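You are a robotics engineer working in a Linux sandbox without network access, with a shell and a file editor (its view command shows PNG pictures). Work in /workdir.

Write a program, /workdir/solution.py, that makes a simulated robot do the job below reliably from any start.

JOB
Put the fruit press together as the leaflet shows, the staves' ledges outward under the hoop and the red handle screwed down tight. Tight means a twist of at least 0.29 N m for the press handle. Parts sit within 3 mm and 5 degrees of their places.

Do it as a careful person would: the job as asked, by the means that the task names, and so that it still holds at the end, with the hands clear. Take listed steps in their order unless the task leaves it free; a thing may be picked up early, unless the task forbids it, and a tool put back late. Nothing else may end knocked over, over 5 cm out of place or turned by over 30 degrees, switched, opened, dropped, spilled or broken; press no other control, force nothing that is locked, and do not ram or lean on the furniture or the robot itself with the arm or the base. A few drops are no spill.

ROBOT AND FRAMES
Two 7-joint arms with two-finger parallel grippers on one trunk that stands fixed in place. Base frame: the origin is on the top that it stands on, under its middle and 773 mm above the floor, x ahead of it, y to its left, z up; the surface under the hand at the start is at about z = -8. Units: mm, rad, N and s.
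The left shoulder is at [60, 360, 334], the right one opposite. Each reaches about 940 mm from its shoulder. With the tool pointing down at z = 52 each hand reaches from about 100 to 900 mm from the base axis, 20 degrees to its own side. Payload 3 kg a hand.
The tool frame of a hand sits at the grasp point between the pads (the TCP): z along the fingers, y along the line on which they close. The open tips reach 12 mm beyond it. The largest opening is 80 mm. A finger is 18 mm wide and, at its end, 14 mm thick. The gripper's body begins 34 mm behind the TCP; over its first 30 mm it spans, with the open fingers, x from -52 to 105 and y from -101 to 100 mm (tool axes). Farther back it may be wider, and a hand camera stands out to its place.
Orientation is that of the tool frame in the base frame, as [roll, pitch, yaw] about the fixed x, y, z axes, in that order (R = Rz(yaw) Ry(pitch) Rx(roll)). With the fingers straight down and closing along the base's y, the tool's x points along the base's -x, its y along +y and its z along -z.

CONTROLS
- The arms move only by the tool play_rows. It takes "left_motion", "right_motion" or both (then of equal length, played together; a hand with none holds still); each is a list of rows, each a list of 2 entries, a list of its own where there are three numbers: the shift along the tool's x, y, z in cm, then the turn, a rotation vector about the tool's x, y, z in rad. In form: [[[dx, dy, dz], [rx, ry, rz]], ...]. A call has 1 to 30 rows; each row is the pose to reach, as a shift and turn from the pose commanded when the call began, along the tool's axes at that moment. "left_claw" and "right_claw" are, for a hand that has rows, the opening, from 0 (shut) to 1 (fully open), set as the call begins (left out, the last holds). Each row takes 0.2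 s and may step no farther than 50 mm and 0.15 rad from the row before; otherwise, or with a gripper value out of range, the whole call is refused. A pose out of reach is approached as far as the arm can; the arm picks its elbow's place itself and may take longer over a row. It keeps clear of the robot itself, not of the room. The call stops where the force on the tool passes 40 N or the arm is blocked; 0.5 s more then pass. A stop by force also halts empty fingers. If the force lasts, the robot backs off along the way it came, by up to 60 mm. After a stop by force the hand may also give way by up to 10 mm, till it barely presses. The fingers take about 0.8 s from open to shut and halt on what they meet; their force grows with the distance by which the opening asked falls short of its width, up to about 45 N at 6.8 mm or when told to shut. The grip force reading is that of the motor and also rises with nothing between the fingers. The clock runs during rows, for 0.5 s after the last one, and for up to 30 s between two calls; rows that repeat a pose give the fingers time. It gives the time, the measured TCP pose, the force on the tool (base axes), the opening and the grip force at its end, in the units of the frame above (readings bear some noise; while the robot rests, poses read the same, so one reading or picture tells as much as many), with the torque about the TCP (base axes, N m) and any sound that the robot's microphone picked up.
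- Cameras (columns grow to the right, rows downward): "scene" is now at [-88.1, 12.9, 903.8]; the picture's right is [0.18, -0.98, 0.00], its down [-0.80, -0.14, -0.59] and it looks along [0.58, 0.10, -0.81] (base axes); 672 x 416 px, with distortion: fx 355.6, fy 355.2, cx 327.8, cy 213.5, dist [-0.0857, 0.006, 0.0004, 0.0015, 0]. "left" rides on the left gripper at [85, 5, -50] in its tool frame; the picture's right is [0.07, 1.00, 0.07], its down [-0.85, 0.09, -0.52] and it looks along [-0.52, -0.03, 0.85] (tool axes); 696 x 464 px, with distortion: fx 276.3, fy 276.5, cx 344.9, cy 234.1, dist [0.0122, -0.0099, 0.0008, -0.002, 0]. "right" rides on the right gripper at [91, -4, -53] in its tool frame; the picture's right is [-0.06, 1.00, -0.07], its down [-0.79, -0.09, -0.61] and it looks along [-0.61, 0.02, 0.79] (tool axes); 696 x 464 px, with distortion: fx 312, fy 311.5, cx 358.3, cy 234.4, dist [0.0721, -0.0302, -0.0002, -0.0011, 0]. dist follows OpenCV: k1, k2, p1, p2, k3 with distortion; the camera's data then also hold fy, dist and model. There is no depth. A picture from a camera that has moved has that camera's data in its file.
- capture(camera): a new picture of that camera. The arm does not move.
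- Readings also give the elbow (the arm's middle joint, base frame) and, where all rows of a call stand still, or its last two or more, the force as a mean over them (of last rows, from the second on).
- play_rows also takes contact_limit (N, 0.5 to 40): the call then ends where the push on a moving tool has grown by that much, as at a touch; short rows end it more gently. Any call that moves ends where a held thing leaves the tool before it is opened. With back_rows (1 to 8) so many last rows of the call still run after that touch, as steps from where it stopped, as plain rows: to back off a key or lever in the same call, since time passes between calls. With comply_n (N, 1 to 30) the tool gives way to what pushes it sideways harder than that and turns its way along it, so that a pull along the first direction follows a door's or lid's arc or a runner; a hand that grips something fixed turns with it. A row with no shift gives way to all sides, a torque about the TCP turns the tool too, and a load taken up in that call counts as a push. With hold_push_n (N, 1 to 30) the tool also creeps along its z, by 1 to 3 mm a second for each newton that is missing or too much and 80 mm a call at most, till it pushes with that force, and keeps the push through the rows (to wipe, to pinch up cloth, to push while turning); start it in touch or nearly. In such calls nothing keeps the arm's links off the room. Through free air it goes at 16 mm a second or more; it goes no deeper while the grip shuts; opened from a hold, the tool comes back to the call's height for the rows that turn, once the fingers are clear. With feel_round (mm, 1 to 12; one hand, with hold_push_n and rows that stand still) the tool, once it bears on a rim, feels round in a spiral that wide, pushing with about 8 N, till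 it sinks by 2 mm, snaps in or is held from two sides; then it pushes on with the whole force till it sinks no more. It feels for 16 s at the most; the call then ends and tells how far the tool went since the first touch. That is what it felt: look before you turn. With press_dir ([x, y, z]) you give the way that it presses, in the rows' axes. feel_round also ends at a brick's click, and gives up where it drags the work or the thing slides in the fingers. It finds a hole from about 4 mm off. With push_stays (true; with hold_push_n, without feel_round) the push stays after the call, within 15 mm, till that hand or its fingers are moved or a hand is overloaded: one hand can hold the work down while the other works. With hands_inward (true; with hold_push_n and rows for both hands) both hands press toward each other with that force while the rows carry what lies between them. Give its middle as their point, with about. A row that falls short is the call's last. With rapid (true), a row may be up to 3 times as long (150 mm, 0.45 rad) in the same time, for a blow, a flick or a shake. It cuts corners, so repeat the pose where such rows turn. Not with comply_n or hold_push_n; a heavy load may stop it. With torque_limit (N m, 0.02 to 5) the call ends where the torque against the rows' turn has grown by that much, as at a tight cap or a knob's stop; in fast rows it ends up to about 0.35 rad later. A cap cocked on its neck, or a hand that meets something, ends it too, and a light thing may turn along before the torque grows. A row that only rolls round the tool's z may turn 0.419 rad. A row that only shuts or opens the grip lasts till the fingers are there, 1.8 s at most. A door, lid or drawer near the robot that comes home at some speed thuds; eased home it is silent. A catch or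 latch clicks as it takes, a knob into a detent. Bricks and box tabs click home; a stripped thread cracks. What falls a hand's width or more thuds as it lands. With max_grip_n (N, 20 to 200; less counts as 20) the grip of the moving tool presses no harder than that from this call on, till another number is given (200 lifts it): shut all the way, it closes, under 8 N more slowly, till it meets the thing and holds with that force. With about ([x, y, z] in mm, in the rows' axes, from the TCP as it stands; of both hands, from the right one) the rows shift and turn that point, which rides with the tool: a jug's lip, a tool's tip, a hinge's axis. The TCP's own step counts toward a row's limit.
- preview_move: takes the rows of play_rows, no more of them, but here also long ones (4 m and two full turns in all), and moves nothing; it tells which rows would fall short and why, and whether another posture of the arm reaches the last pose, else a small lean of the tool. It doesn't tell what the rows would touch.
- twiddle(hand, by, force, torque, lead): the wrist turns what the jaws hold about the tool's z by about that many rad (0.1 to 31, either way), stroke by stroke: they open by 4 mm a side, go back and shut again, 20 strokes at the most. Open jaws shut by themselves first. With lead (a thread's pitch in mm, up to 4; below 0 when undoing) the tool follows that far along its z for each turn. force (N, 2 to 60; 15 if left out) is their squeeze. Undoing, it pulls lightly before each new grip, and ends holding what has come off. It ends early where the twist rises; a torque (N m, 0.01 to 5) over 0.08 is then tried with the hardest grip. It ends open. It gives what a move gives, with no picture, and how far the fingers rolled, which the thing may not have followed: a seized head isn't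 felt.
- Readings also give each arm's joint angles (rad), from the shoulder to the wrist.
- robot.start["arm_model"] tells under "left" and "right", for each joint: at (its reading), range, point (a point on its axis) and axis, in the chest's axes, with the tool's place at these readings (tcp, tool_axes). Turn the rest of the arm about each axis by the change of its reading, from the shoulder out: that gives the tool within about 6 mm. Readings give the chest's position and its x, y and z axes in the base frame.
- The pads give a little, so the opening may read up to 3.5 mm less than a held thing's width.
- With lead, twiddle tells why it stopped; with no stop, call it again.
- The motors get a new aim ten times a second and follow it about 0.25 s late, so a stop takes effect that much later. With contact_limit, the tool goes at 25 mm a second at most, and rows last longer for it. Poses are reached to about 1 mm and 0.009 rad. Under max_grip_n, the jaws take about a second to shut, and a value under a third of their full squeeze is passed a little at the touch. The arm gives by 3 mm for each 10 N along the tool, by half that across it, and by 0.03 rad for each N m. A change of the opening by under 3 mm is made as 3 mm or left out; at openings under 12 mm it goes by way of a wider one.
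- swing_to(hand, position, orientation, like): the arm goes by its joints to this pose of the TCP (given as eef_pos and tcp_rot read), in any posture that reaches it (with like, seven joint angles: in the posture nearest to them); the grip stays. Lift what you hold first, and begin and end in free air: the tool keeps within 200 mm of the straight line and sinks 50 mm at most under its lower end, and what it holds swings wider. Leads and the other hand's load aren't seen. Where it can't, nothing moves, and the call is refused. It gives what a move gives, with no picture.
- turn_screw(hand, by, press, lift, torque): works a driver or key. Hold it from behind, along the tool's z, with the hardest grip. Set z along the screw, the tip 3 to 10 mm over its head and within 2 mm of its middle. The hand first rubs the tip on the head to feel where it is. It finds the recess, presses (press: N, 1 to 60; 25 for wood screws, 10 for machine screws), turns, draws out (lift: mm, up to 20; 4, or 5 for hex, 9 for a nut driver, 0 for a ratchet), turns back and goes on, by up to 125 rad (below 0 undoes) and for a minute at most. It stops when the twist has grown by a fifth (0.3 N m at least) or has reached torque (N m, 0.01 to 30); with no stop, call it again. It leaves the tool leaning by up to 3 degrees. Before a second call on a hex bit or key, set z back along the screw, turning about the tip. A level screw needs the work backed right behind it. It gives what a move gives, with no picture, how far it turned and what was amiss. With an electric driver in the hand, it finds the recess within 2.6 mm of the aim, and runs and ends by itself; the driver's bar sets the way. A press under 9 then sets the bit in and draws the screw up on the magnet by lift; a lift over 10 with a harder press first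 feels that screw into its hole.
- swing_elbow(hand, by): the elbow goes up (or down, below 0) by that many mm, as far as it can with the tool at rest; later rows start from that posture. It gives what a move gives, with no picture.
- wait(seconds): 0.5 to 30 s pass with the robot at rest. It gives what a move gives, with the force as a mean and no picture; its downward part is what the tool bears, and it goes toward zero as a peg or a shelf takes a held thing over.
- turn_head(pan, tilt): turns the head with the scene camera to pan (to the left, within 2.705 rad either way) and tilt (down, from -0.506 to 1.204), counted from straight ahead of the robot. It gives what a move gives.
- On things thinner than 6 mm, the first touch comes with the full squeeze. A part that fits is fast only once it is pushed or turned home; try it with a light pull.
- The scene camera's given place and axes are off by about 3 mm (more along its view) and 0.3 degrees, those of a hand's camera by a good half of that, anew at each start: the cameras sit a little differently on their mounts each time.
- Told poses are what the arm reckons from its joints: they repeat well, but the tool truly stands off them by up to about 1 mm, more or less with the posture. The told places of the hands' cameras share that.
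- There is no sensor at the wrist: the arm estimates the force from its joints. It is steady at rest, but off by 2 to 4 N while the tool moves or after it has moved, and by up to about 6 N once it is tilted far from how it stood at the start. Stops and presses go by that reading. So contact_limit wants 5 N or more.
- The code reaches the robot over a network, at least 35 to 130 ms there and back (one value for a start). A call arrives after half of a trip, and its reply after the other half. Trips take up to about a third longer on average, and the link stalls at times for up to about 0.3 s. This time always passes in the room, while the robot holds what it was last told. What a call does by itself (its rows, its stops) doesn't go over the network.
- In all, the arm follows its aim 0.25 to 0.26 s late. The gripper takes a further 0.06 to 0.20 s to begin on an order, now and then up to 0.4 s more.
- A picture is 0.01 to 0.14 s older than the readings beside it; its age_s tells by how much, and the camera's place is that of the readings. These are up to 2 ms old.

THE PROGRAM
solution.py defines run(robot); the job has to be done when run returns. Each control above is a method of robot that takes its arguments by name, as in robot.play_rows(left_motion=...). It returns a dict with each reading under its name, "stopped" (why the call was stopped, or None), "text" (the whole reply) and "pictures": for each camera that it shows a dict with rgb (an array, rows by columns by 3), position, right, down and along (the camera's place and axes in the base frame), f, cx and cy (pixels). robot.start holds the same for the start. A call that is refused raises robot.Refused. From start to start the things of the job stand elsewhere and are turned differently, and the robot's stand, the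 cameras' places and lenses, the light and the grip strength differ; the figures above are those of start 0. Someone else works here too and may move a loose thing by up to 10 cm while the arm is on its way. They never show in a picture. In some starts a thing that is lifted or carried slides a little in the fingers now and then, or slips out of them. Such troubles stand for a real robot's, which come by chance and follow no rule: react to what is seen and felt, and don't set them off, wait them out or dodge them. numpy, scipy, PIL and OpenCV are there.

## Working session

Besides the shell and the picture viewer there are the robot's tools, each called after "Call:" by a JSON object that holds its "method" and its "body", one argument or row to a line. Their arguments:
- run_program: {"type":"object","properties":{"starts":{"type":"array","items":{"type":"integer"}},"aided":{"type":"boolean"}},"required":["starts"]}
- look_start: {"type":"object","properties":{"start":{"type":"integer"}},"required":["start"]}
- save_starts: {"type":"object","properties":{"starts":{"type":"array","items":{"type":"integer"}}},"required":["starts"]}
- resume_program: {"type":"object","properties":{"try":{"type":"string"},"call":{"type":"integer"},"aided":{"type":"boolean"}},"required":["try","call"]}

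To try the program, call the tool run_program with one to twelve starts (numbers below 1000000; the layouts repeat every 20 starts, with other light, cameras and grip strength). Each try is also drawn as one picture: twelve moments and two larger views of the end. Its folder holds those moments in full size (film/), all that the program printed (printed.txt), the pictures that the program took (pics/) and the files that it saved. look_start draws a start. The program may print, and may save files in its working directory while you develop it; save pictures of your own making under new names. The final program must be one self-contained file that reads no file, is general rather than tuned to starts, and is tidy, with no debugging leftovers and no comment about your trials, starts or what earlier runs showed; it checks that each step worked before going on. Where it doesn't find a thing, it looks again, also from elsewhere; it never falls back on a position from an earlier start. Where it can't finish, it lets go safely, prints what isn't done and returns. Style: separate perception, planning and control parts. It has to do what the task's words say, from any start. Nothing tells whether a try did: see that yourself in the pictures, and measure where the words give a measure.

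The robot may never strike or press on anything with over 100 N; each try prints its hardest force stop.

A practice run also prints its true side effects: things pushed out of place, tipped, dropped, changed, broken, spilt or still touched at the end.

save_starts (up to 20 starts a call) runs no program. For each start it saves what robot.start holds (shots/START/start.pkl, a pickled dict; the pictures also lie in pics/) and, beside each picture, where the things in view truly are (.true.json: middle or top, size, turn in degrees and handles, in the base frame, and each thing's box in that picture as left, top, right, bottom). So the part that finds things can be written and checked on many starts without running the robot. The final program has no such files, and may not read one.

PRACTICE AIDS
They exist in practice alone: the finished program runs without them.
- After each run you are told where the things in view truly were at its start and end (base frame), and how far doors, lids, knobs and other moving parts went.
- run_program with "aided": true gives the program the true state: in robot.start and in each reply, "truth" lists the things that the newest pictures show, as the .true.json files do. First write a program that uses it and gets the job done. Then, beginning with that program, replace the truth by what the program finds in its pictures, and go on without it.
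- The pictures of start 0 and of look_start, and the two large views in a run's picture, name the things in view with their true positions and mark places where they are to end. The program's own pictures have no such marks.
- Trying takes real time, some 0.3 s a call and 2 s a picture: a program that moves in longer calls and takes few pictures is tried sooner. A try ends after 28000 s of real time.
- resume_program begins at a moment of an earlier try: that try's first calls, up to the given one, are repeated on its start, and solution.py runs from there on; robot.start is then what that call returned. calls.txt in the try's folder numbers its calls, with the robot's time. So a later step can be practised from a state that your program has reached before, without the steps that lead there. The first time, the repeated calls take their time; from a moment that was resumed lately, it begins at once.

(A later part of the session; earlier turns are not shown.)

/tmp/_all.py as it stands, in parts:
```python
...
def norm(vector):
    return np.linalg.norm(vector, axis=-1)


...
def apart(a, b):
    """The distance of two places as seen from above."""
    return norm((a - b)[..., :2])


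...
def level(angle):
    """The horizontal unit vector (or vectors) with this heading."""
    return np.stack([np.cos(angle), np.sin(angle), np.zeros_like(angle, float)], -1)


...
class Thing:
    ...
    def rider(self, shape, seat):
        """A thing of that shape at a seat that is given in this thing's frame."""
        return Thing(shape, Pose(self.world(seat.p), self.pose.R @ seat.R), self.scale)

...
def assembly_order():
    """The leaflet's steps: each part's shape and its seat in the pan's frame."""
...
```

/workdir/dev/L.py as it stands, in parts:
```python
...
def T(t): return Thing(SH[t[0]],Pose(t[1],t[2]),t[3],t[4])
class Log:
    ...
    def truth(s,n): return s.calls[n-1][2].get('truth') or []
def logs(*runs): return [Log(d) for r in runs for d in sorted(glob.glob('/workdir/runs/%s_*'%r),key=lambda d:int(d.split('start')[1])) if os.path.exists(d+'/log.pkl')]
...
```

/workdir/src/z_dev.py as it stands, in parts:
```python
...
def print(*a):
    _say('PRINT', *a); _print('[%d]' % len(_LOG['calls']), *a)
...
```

```bash
cd /workdir/dev; grep -n -A9 "STEP 15" ../runs/018_start1/log.txt | cut -c1-220;  grep -n -A9 "STEP 15" ../runs/018_start2/log.txt | cut -c1-220; python3 - <<'E'
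from L import *
l=Log('025_2')
print(l.calls[337][2]['text'][780:1500])
print(l.calls[337][1])
# all places of loose parts
for l in logs('025')+logs('018'):
    print(getattr(l,'name',''),[(f[4][0][:2],*np.round(f[4][1][:2]).astype(int).tolist()) for f in l.fits if f[1]=='look_closely' and (apart(f[4][1],np.array([60,360*np.sign(f[4][1][1]),0]))<345)][::1])
E
```

```text
529:[317] STEP 15 washer
530-[318]    play_ l 13 {'left_claw': 0.54} t=501 [324.6, 279.2, 189.7] [-3.138, 0.009, 0.529] F [1.4, -0.4, 1.1] Tz 0.03 w 43.4 0.1 q [-0.3, -0.8, 0.8, 3.0, 0.7, 0.9, -2.8] 
531-[319]    play_ l 8 {} t=504 [324.8, 278.4, 35.5] [-3.138, 0.009, 0.529] F [0.8, 0.7, 1.0] Tz 0.13 w 43.4 0.1 q [-1.1, -0.8, 1.9, 2.9, 1.7, 0.7, -3.4] 
532-[320] capture left
533-[320] fit look_closely washer 0.69 [323.46 279.29  -8.01] moved [ 0.27 -0.1  -0.02] tilt 0.9 yaw 0.0
534-[320] fit look_closely washer 0.63 [323.33 279.18  -8.07] moved [-0.13 -0.11 -0.06] tilt 0.7 yaw 0.0
535-[321]    play_ l 2 {} t=505 [323.5, 279.3, 26.5] [3.133, 0.004, 0.529] F [0.3, 0.5, 1.6] Tz 0.04 w 43.4 0.1 q [-1.2, -0.8, 2.0, 2.9, 1.7, 0.7, -3.4] 
536-[322]    play_ l 7 {'act_limit': 7} t=508 [323.4, 279.8, 6.2] [3.133, 0.004, 0.527] F [-0.2, 0.1, 1.7] Tz 0.15 w 43.4 0.0 q [-1.2, -0.9, 2.1, 2.8, 1.8, 0.8, -3.5] 
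537-[323]    play_ l 1 {'left_claw': 0.0} t=508 [323.4, 279.9, 6.1] [3.133, 0.004, 0.527] F [-0.1, 0.1, 1.5] Tz 0.12 w 27.3 40.4 q [-1.2, -0.9, 2.1, 2.8, 1.8, 0.8, -3.5] 
538-[324]    play_ l 20 {} t=513 [579.5, -2.7, 181.3] [3.138, 0.0, 0.597] F [-0.1, 1.1, 0.4] Tz 0.12 w 27.3 41.0 q [-1.5, -1.0, 1.9, 1.8, 1.0, 1.2, -2.5] 
496:[314] STEP 15 washer
497-[315]    play_ l 9 {'left_claw': 0.54} t=485 [397.1, 146.6, 194.8] [-3.058, -0.038, 1.309] F [-1.0, 0.8, -0.3] Tz -0.01 w 43.0 0.1 q [0.3, -0.2, 0.3, 2.6, 0.1, 0.8, -1.3] 
498-[316]    play_ l 8 {} t=488 [396.9, 146.7, 39.3] [-3.058, -0.039, 1.305] F [0.6, 1.8, 0.3] Tz -0.09 w 43.0 0.1 q [0.4, 0.3, 0.2, 2.6, -0.2, 0.3, -1.1] 
499-[317] capture left
500-[317] fit look_closely washer 0.59 [395.2  149.94   0.2 ] moved [0.34 0.11 0.58] tilt 2.6 yaw 0.1
501-[318]    play_ l 2 {} t=489 [396.9, 151.6, 34.7] [-3.121, 0.035, 1.316] F [0.2, 0.1, 0.2] Tz -0.1 w 43.0 0.0 q [0.3, 0.3, 0.2, 2.7, -0.2, 0.2, -1.2] 
502-[319]    play_ l 7 {'act_limit': 7} t=491 [396.2, 151.0, 14.3] [-3.121, 0.035, 1.314] F [0.0, 1.4, -0.7] Tz -0.07 w 43.0 0.0 q [0.3, 0.4, 0.2, 2.7, -0.2, 0.1, -1.1] 
503-[320]    play_ l 1 {'left_claw': 0.0} t=492 [396.2, 151.0, 14.3] [-3.121, 0.035, 1.314] F [0.0, 1.6, -0.7] Tz -0.06 w 26.8 34.2 q [0.3, 0.4, 0.2, 2.7, -0.2, 0.1, -1.1] 
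504-[321]    play_ l 15 {} t=496 [441.9, 37.8, 185.7] [3.138, -0.002, 0.599] F [0.1, 2.2, -1.2] Tz -0.12 w 26.8 34.2 q [0.2, 0.1, 0.5, 2.4, -0.1, 0.7, -1.8] 
505-[322]    play_ l 2 {} t=497 [441.9, 37.9, 185.6] [3.138, -0.002, 0.6] F [0.2, 2.2, -1.3] Tz -0.12 w 26.8 33.8 q [0.2, 0.1, 0.5, 2.4, -0.1, 0.7, -1.8] 
3, 1.011]
stopped in row 6 (left hand): the force on the tool changed by as much as was asked; the commanded pose now lies on the row's line, as far along as the tool got
{'contact_limit': 7, 'left_motion': [[[0.0, 1.4210854715202005e-15, 0.3499999999999993], [0.0, 0.0, 0.0]], [[0.0, -1.4210854715202005e-15, 0.7], [0.0, 0.0, 0.0]], [[5.684341886080802e-15, 1.4210854715202005e-15, 1.05], [0.0, 0.0, 0.0]], [[5.684341886080802e-15, 0.0, 1.4], [0.0, 0.0, 0.0]], [[5.684341886080802e-15, 1.4210854715202005e-15, 1.75], [0.0, 0.0, 0.0]], [[5.684341886080802e-15, 1.4210854715202005e-15, 2.1], [0.0, 0.0, 0.0]], [[5.684341886080802e-15, 1.4210854715202005e-15, 2.1], [0.0, 0.0, 0.0]]]}
025_0 [('ho', 376, 426), ('ho', 376, 426)]
025_1 []
025_2 [('st', 324, -411), ('st', 324, -411), ('st', 364, -246), ('st', 364, -246), ('st', 338, -339), ('st', 338, -339), ('ho', 388, 367), ('ho', 388, 366)]
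025_3 [('st', 394, -326), ('st', 394, -326), ('ho', 377, 405), ('ho', 377, 404), ('wa', 398, 300), ('wa', 398, 300)]
025_4 []
025_5 [('st', 404, -341), ('st', 404, -341), ('ho', 384, 382), ('ho', 384, 383)]
018_0 [('ho', 376, 426), ('ho', 374, 425)]
018_1 [('wa', 323, 279), ('wa', 323, 279)]
018_2 [('st', 364, -246), ('st', 364, -246), ('st', 324, -411), ('st', 324, -411), ('st', 338, -339), ('st', 338, -339), ('ho', 388, 367), ('ho', 388, 366)]
018_3 [('st', 394, -326), ('st', 394, -326)]
018_4 []
018_6 [('st', 392, -377), ('st', 392, -377), ('st', 375, -294), ('st', 375, -294), ('st', 315, -206), ('st', 315, -206), ('st', 301, -363), ('st', 301, -364), ('st', 324, -288), ('st', 324, -288)]
018_7 [('ho', 403, 389)]
018_8 [('st', 387, -326), ('st', 387, -326), ('st', 374, -233), ('st', 374, -233), ('st', 363, -402), ('st', 363, -402), ('ho', 397, 316), ('ho', 398, 316)]
018_9 [('ho', 360, 457), ('ho', 360, 457)]
```

```bash
cd /workdir/dev; grep "find_parts washer" ../runs/025_start2/log.txt | cut -c1-120; python3 L.py 0.75 2 025_2:336,343,346,349
```

```text
[23] fit find_parts washer 0.68 [395.32 145.97  -3.44] moved [ 0.98 -0.6  -2.83] tilt 2.7 yaw 0.2
[23] fit find_parts washer 0.50 [612.64 416.67   4.11] moved [ 0.02  0.17 -5.03] tilt 9.4 yaw -0.2
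[23] fit find_parts washer 0.41 [161.1   75.32  15.96] moved [-0.29  0.13  3.01] tilt 38.3 yaw -8.9
[346] fit find_parts washer 0.68 [391.71 141.58  -5.92] moved [-2.56 -4.91 -4.34] tilt 38.9 yaw -6.7
[346] fit find_parts washer 0.50 [613.47 418.26   9.09] moved [1.12 1.29 0.41] tilt 6.5 yaw -0.4
[346] fit find_parts washer 0.41 [160.4   75.3   14.52] moved [-0.35 -0.02  2.47] tilt 35.4 yaw -7.2
[352] fit find_parts washer 0.64 [395.23 146.73  -3.14] moved [ 0.14  0.3  -0.21] tilt 2.5 yaw 0.0
[352] fit find_parts washer 0.51 [612.94 416.52   6.43] moved [ 0.26  0.01 -1.06] tilt 11.8 yaw -0.7
[352] fit find_parts washer 0.42 [280.24 -25.68  12.94] moved [6.22 2.89 4.91] tilt 6.3 yaw -0.3
[365] fit find_parts washer 0.67 [394.82 145.66  -4.14] moved [ 0.32 -0.34 -2.43] tilt 1.7 yaw 0.3
[365] fit find_parts washer 0.49 [613.59 417.89   8.87] moved [ 1.22  1.13 -0.19] tilt 4.9 yaw -0.3
[365] fit find_parts washer 0.42 [159.93  74.6   14.72] moved [-0.07  0.62  3.57] tilt 35.3 yaw -8.4
```

View /workdir/v/a.png

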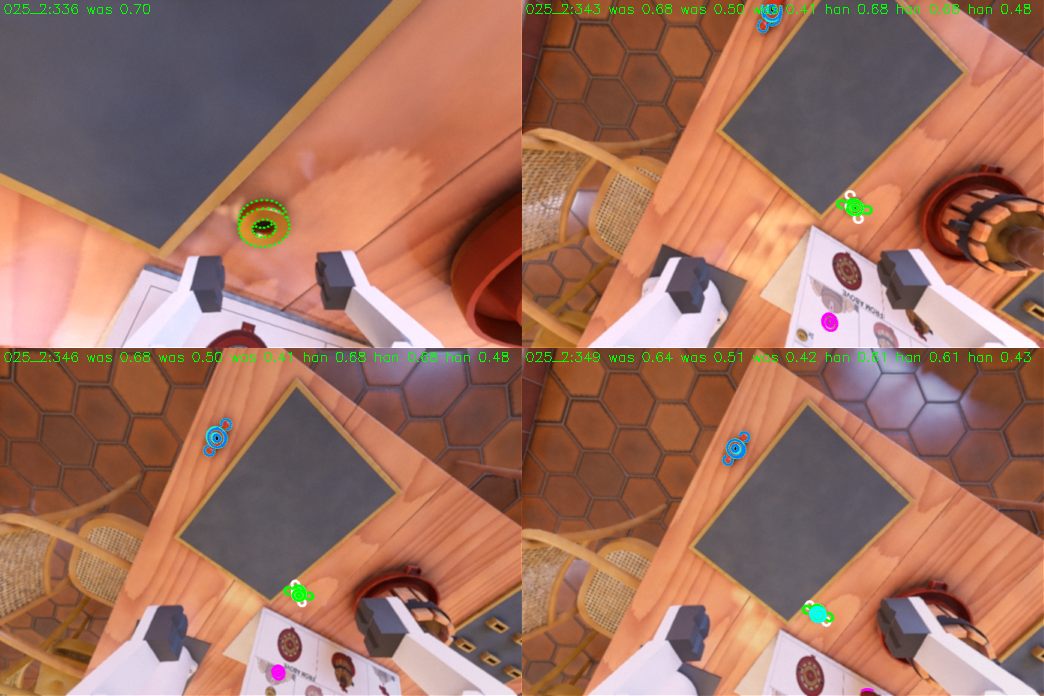

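```bash
cd /workdir/dev; cat L.py | head -40; python3 - <<'E'
from L import *
l=Log('025_5'); n=max(l.L['views']); print(l.calls[n-1][2]['truth'][:1], [t for t in l.calls[n-1][2]['truth'] if 'hoop' in str(t)])
for l in logs('025'):
    n=max(l.L['views'])
    F=[f for f in l.fits if f[0]==n and f[1]=='fit_seated']
    if not F: continue
    pan=T([f for f in l.fits if f[1]=='track_pan'][-1][4]); O=assembly_order()[1:]
    out=[]
    for k,(sh,se) in enumerate(O):
        g=pan.rider(sh,se)
        if k>=10: out.append(sh.name[:5]+' '+' | '.join('%.2f d%.1f t%.0f'%(T(f[4]).score,norm(T(f[4]).middle-g.middle),np.degrees(T(f[4]).tilt)) for f in F[2*k:2*k+2]))
    print(' ;; '.join(out))
E
```

```text
from lib import *
SH={s.name:s for s in (PAN,STAVE,HOOP,HANDLE,DRAIN,PLATE,BLOCK,WASHER)}
def T(t): return Thing(SH[t[0]],Pose(t[1],t[2]),t[3],t[4])
class Log:
    def __init__(s,name):
        s.d=name if '/' in name else '/workdir/runs/%s_start%s'%tuple(name.split('_')); s.name=s.d.split('/')[-1].replace('start',''); s.L=pickle.load(open(s.d+'/log.pkl','rb')); s.calls=s.L['calls']; s.fits=s.L['fits']; s.c={}
    def view(s,n):
        if n not in s.c:
            h,p,R,w,mp,mR=s.L['views'][n]; o=s.calls[n-1][2]; pic=dict(o['pictures'][h]); pic['rgb']=cv2.imread(s.d+'/c%04d.png'%n)[:,:,::-1]
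            v=View(pic,Thing(finger_shape(w),Pose(p,R)),Pose(mp,mR)); v.n=n; v.rgb=pic['rgb']; v.tool=Pose(p,R); v.truth=o.get('truth'); v.hand=h
            if len(s.c)>12: s.c.pop(next(iter(s.c)))
            s.c[n]=v
        return s.c[n]
    def truth(s,n): return s.calls[n-1][2].get('truth') or []
def logs(*runs): return [Log(d) for r in runs for d in sorted(glob.glob('/workdir/runs/%s_*'%r),key=lambda d:int(d.split('start')[1])) if os.path.exists(d+'/log.pkl')]
if __name__=='__main__':
    # L.py scale cols run_start:n[:crop] ...
    sc,cols=float(sys.argv[1]),int(sys.argv[2]); ims=[]
    for a in sys.argv[3:]:
        a=a.split(':'); l=Log(a[0])
        for n in map(int,a[1].split(',')):
            n=min(k for k in l.L['views'] if k>=n); v=l.view(n); F=[f for f in l.fits if n in f[2] and f[0]<=n+6 and (f[4][4]>.4 or not f[1].startswith('find')) and f[4][0] in SH]
            crop=None if len(a)<3 or not a[2] else (170,90,530,450) if a[2]=='c' else tuple(map(int,a[2].split(',')))
            P=[T(f[4]).world(v.visible_edges(T(f[4]),[T(b) for b in f[5] if b[0] in SH])[:,0]) for f in F] if len(a)<4 else []
            im=draw(v,P,sc,crop); cv2.putText(im,'%s:%d '%(a[0],n)+' '.join('%s %.2f'%(f[4][0][:3],f[4][4]) for f in F[:6]),(3,13),0,.45,(0,255,0),1); ims.append(im)
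    montage(ims,cols)
[{'name': 'fruit press pan', 'centre': [523.0, 70.0, 70.0], 'size': [175.0, 187.0, 160.0], 'yaw': 105.0, 'tilt': 0, 'foot_top_z': [-10.0, 150.0]}] [{'name': 'press hoop', 'centre': [515.0, 69.0, 71.0], 'size': [167.0, 124.0, 14.0], 'yaw': -77.0, 'tilt': 3, 'foot_top_z': [58.0, 83.0]}]
hoop 0.67 d1.6 t2 | 0.67 d1.6 t2 ;; press 0.47 d0.6 t1 | 0.42 d12.9 t5 ;; block 0.39 d1.7 t2 | 0.41 d1.9 t3 ;; block 0.46 d0.9 t1 | 0.45 d1.0 t2 ;; washe 0.54 d0.6 t1 | 0.55 d4.5 t3 ;; handl 0.54 d0.2 t0 | 0.54 d0.2 t1
hoop  ;; press  ;; block  ;; block  ;; washe  ;; handl 
hoop 0.64 d1.2 t0 | 0.64 d1.1 t0 ;; press 0.48 d0.9 t2 | 0.48 d9.5 t10 ;; block 0.46 d1.7 t1 | 0.36 d13.6 t3 ;; block 0.38 d1.3 t3 | 0.40 d1.2 t4 ;; washe 0.35 d1.9 t2 | 0.35 d2.5 t4 ;; handl 0.57 d0.2 t0 | 0.57 d0.2 t0
hoop 0.68 d2.1 t2 | 0.68 d2.1 t1 ;; press 0.50 d0.6 t1 | 0.31 d12.5 t5 ;; block 0.49 d1.0 t0 | 0.48 d1.0 t1 ;; block 0.49 d1.1 t3 | 0.51 d1.4 t4 ;; washe 0.48 d3.1 t1 | 0.51 d4.5 t2 ;; handl 0.54 d0.2 t0 | 0.53 d0.3 t1
hoop 0.69 d2.6 t4 | 0.70 d2.7 t4 ;; press 0.49 d0.7 t0 | 0.52 d15.0 t5 ;; block 0.53 d1.4 t2 | 0.52 d1.3 t2 ;; block 0.45 d1.3 t0 | 0.45 d1.3 t3 ;; washe 0.49 d2.4 t2 | 0.31 d2.7 t4 ;; handl 0.61 d0.1 t1 | 0.61 d0.1 t0
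hoop 0.67 d2.2 t3 | 0.67 d2.2 t3 ;; press 0.57 d0.6 t0 | 0.41 d12.8 t8 ;; block 0.54 d1.3 t1 | 0.53 d1.4 t1 ;; block 0.54 d1.1 t0 | 0.53 d1.2 t1 ;; washe 0.35 d1.6 t1 | 0.32 d1.8 t2 ;; handl 0.61 d0.4 t1 | 0.61 d0.5 t1
```

```bash
cd /workdir/dev; cat > hoop.py <<'E'
from L import *
for l in logs(*sys.argv[1:]):
    out=[]; last=None
    for n in sorted(l.L['views']):
        t=l.truth(n); h=[x for x in t if 'hoop' in x['name']]; st=[x['centre'] for x in t if 'stave' in x['name']]; p=[x for x in t if 'pan' in x['name']]
        if h and p:
            s=p[0]['size'][2]/161; c=np.array(p[0]['centre'])-6.05*s*level(np.radians(p[0]['yaw']-90)); c[2]=p[0]['foot_top_z'][0]+80*s
            d=np.array(h[0]['centre'])-c; e='%s t%d'%(np.round(d,1).tolist(),h[0]['tilt'])
            if norm(d)<15 and e!=last: out.append('%d:%s'%(n,e)); last=e
    print(l.name,*out)
E
python3 hoop.py 025; ./lg 025_5 246 280 200 | grep -v track_pan
```

```text
025_0 255:[-2.7, -1.0, 4.5] t5 264:[-2.7, 2.0, -0.5] t0 268:[-1.7, 1.0, 0.5] t2
025_1 257:[1.2, -1.6, 1.0] t0 265:[1.2, -1.6, 1.0] t1 269:[0.2, -1.6, -0.0] t0
025_2 278:[0.5, -0.6, -0.0] t0 445:[-0.5, -0.6, -0.0] t0
025_3 252:[0.7, 1.6, 6.5] t6 262:[0.7, 2.6, 2.5] t1 266:[1.7, 2.6, 1.5] t5 287:[0.7, 2.6, 0.5] t0 293:[0.7, 3.6, 1.5] t3 310:[0.7, 1.6, 1.5] t1 326:[0.7, 1.6, 0.5] t1
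025_4 265:[-0.4, 1.1, 4.5] t5 273:[-0.4, 1.1, 0.5] t1 277:[-0.4, 2.1, 1.5] t4 455:[-0.4, 1.9, 1.5] t4
025_5 260:[-1.2, 1.6, 5.5] t5 270:[-2.2, 0.6, 0.5] t0 274:[-1.2, 0.6, 1.5] t3 288:[-2.2, 0.6, 1.5] t3
[246] l 19 t=370 [499.0 139.8 193.4] [3.136 -0.002 1.82] F [0.3 1.6 -0.7] Tz 0.03 w 11.6 34.7 q [0.4 0.0 0.1 2.4 -0.0 0.7 -0.8] 
[247] l 2 t=371 [498.9 139.9 193.9] [3.136 -0.002 1.82] F [0.2 1.8 -0.7] Tz 0.02 w 11.6 35.2 q [0.4 0.0 0.1 2.4 -0.0 0.7 -0.8] 
[248] capture left
[248] fit fit_held hoop 0.63 [517.22 69.71 179.28] moved [-0.6 0.2 1.32] tilt 0.9 yaw 104.2
[248] fit fit_held hoop 0.63 [517.19 69.75 179.39] moved [-0.09 -0.21 1.25] tilt 0.8 yaw 104.1
[249] l 7 t=373 [498.1 139.4 113.8] [-3.138 0.011 1.822] F [-0.1 -0.4 -0.4] Tz 0.06 w 11.6 34.4 q [0.4 0.2 0.1 2.4 -0.0 0.5 -0.9] 
[250] capture left
[250] fit fit_held hoop 0.61 [517.65 67.43 99.25] moved [-0.34 0.25 -0.75] tilt 0.8 yaw 104.7
[250] fit fit_held hoop 0.56 [516.6 68.93 100.7 ] moved [-0.23 0.56 1.09] tilt 0.1 yaw 104.3
[251] l 2 t=374 [498.4 140.8 110.1] [-3.131 0.005 1.822] F [0.0 0.3 0.2] Tz 0.04 w 11.6 34.5 q [0.4 0.2 0.1 2.4 -0.0 0.5 -0.9] 
[252] l 5 {act_limit: 6} t=375 [498.2 141.1 101.8] [-3.129 0.005 1.822] F [-0.7 0.4 -0.2] Tz 0.1 w 11.6 35.6 q [0.4 0.3 0.1 2.4 -0.0 0.5 -0.9] 
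[253] l 15 {act_limit: 25} t=379 [498.7 141.0 76.5] [-3.128 0.016 1.824] F [0.5 1.8 2.5] Tz 0.16 w 11.6 34.8 q [0.4 0.3 0.1 2.4 0.0 0.4 -0.9] 
[254] l 1 {left_claw: 0.32} t=380 [498.0 141.1 75.1] [-3.129 0.007 1.815] F [-0.3 1.0 1.9] Tz 0.08 w 25.6 0.0 q [0.4 0.3 0.1 2.4 -0.0 0.4 -0.9] 
[255] l 20 t=385 [470.7 500.1 330.4] [3.136 0.0 1.571] F [0.7 -0.3 0.3] Tz 0.03 w 25.6 0.0 q [0.1 -0.4 -0.4 2.4 -0.2 1.0 -1.8] 
[256] l 1 t=387 [469.6 499.8 330.1] [3.136 0.0 1.571] F [0.9 0.0 0.2] Tz 0.03 w 25.6 0.1 q [0.1 -0.4 -0.4 2.4 -0.2 1.0 -1.8] 
[257] l 2 t=388 [469.6 499.9 330.2] [3.136 0.0 1.571] F [0.8 0.0 0.3] Tz 0.03 w 25.6 0.1 q [0.1 -0.4 -0.4 2.4 -0.2 1.0 -1.8] 
[258] r 17 {ight_claw: 0.0} t=392 [534.5 3.1 193.4] [3.138 0.0 -1.32] F [0.4 -3.1 0.1] Tz -0.07 w 0.0 26.6 q [0.2 0.3 0.4 2.0 -0.2 0.8 -1.0] 
[259] r 2 t=393 [534.5 2.6 193.6] [3.138 0.0 -1.32] F [0.5 -3.1 0.1] Tz -0.08 w 0.0 27.6 q [0.2 0.3 0.4 2.0 -0.2 0.8 -1.0] 
[260] capture right
[261] r 5 t=395 [534.8 2.2 116.4] [3.138 0.0 -1.32] F [0.7 -1.9 1.7] Tz 0.04 w 0.0 27.2 q [0.2 0.5 0.4 2.0 -0.3 0.7 -1.0] 
[262] r 2 t=396 [533.8 3.2 117.6] [3.138 0.0 -1.32] F [-0.3 -1.3 -0.7] Tz -0.08 w 0.0 27.4 q [0.2 0.5 0.4 2.0 -0.3 0.7 -1.0] 
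[263] r 19 {act_limit: 18} t=400 [535.0 2.9 88.6] [-3.14 0.003 -1.321] F [-1.2 -5.1 14.2] Tz 0.04 w 0.0 27.4 q [0.3 0.6 0.4 2.0 -0.3 0.6 -0.9] 
[264] r 5 t=401 [533.6 3.4 165.4] [3.138 0.0 -1.32] F [1.1 -1.3 -2.1] Tz -0.16 w 0.0 27.2 q [0.2 0.4 0.5 2.0 -0.3 0.8 -1.0] 
[265] r 20 t=406 [470.1 -499.6 331.2] [-3.138 0.003 -1.573] F [1.2 -0.9 -3.3] Tz -0.15 w 0.0 27.3 q [-0.3 -0.3 -0.0 2.4 -0.0 1.0 -1.9] 
[266] r 1 t=407 [470.1 -499.7 331.2] [-3.138 0.002 -1.571] F [1.3 -0.5 -3.4] Tz -0.16 w 0.0 27.1 q [-0.3 -0.3 -0.0 2.4 -0.0 1.0 -1.9] 
[267] r 2 t=408 [470.1 -499.7 331.1] [-3.138 0.002 -1.571] F [1.3 -0.3 -3.4] Tz -0.17 w 0.0 27.4 q [-0.3 -0.3 -0.0 2.4 -0.0 1.0 -1.9] 
[268] l 13 {left_claw: 0.0} t=411 [500.5 134.0 194.8] [3.138 0.0 1.823] F [-1.2 1.2 -0.1] Tz -0.03 w 0.0 27.0 q [0.4 0.1 0.1 2.4 -0.0 0.7 -0.8] 
[269] l 2 t=412 [500.5 134.1 194.7] [3.138 0.0 1.823] F [-1.2 0.8 -0.2] Tz -0.03 w 0.0 27.4 q [0.4 0.1 0.1 2.4 -0.0 0.7 -0.8] 
[270] capture left
[271] l 5 t=414 [500.5 134.0 117.3] [3.138 0.0 1.822] F [-0.6 0.3 0.9] Tz 0.11 w 0.0 26.9 q [0.4 0.2 0.1 2.4 -0.0 0.5 -0.8] 
[272] l 19 {act_limit: 18} t=418 [501.6 134.6 88.1] [3.138 0.005 1.822] F [-1.5 3.0 13.9] Tz 0.07 w 0.0 27.6 q [0.4 0.3 0.1 2.4 -0.0 0.4 -0.8] 
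[273] l 5 t=420 [499.5 133.9 164.0] [3.138 0.0 1.822] F [0.9 0.0 -0.3] Tz -0.16 w 0.0 27.2 q [0.4 0.1 0.1 2.4 -0.0 0.6 -0.8] 
[274] capture left
[274] fit fit_seated hoop 0.69 [516.31 68.49 63.8 ] moved [-0.13 0.25 1.82] tilt 2.1 yaw 103.2
[274] fit fit_seated hoop 0.69 [516.35 68.45 64.36] moved [0.34 0.16 1.84] tilt 2.7 yaw 103.2
[274] STEP 12 pressing plate
[275] l 14 {left_claw: 0.64} t=424 [497.0 307.7 194.6] [3.138 -0.002 0.525] F [0.2 0.7 0.0] Tz 0.0 w 50.8 0.1 q [0.2 -0.1 -0.1 2.6 -0.0 0.7 -2.5] 
[276] l 7 t=426 [497.3 307.6 50.8] [3.14 -0.002 0.527] F [0.2 1.5 1.0] Tz 0.09 w 50.8 0.1 q [0.2 0.3 -0.1 2.6 0.1 0.3 -2.6] 
[277] capture left
[277] fit look_closely pressing plate 0.68 [496.88 306.41 -1.69] moved [-0.11 0.01 -0.03] tilt 0.2 yaw -0.0
[277] fit look_closely pressing plate 0.73 [496.97 306.51 -1.68] moved [0.09 0.11 0. ] tilt 0.1 yaw -0.0
[277] GRIP left pressing plate purpose 0 cost -1.5 w 35.2 open 51.2 slack 4.0 at [-0. 0. 25.44] lean 0.00
[278] l 2 t=427 [497.2 307.6 44.7] [3.14 -0.002 0.527] F [0.6 1.1 1.2] Tz 0.09 w 50.8 0.1 q [0.2 0.3 -0.1 2.6 0.1 0.2 -2.6] 
[279] l 7 {act_limit: 7} t=429 [497.3 307.6 23.5] [3.14 -0.002 0.527] F [0.0 1.3 2.2] Tz 0.15 w 50.8 0.0 q [0.2 0.4 -0.1 2.6 0.1 0.2 -2.6] 
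[280] l 1 {left_claw: 0.0} t=430 [497.4 307.5 23.5] [3.14 -0.002 0.525] F [0.4 1.3 2.2] Tz 0.14 w 35.2 34.8 q [0.2 0.4 -0.1 2.6 0.1 0.2 -2.6] 
```

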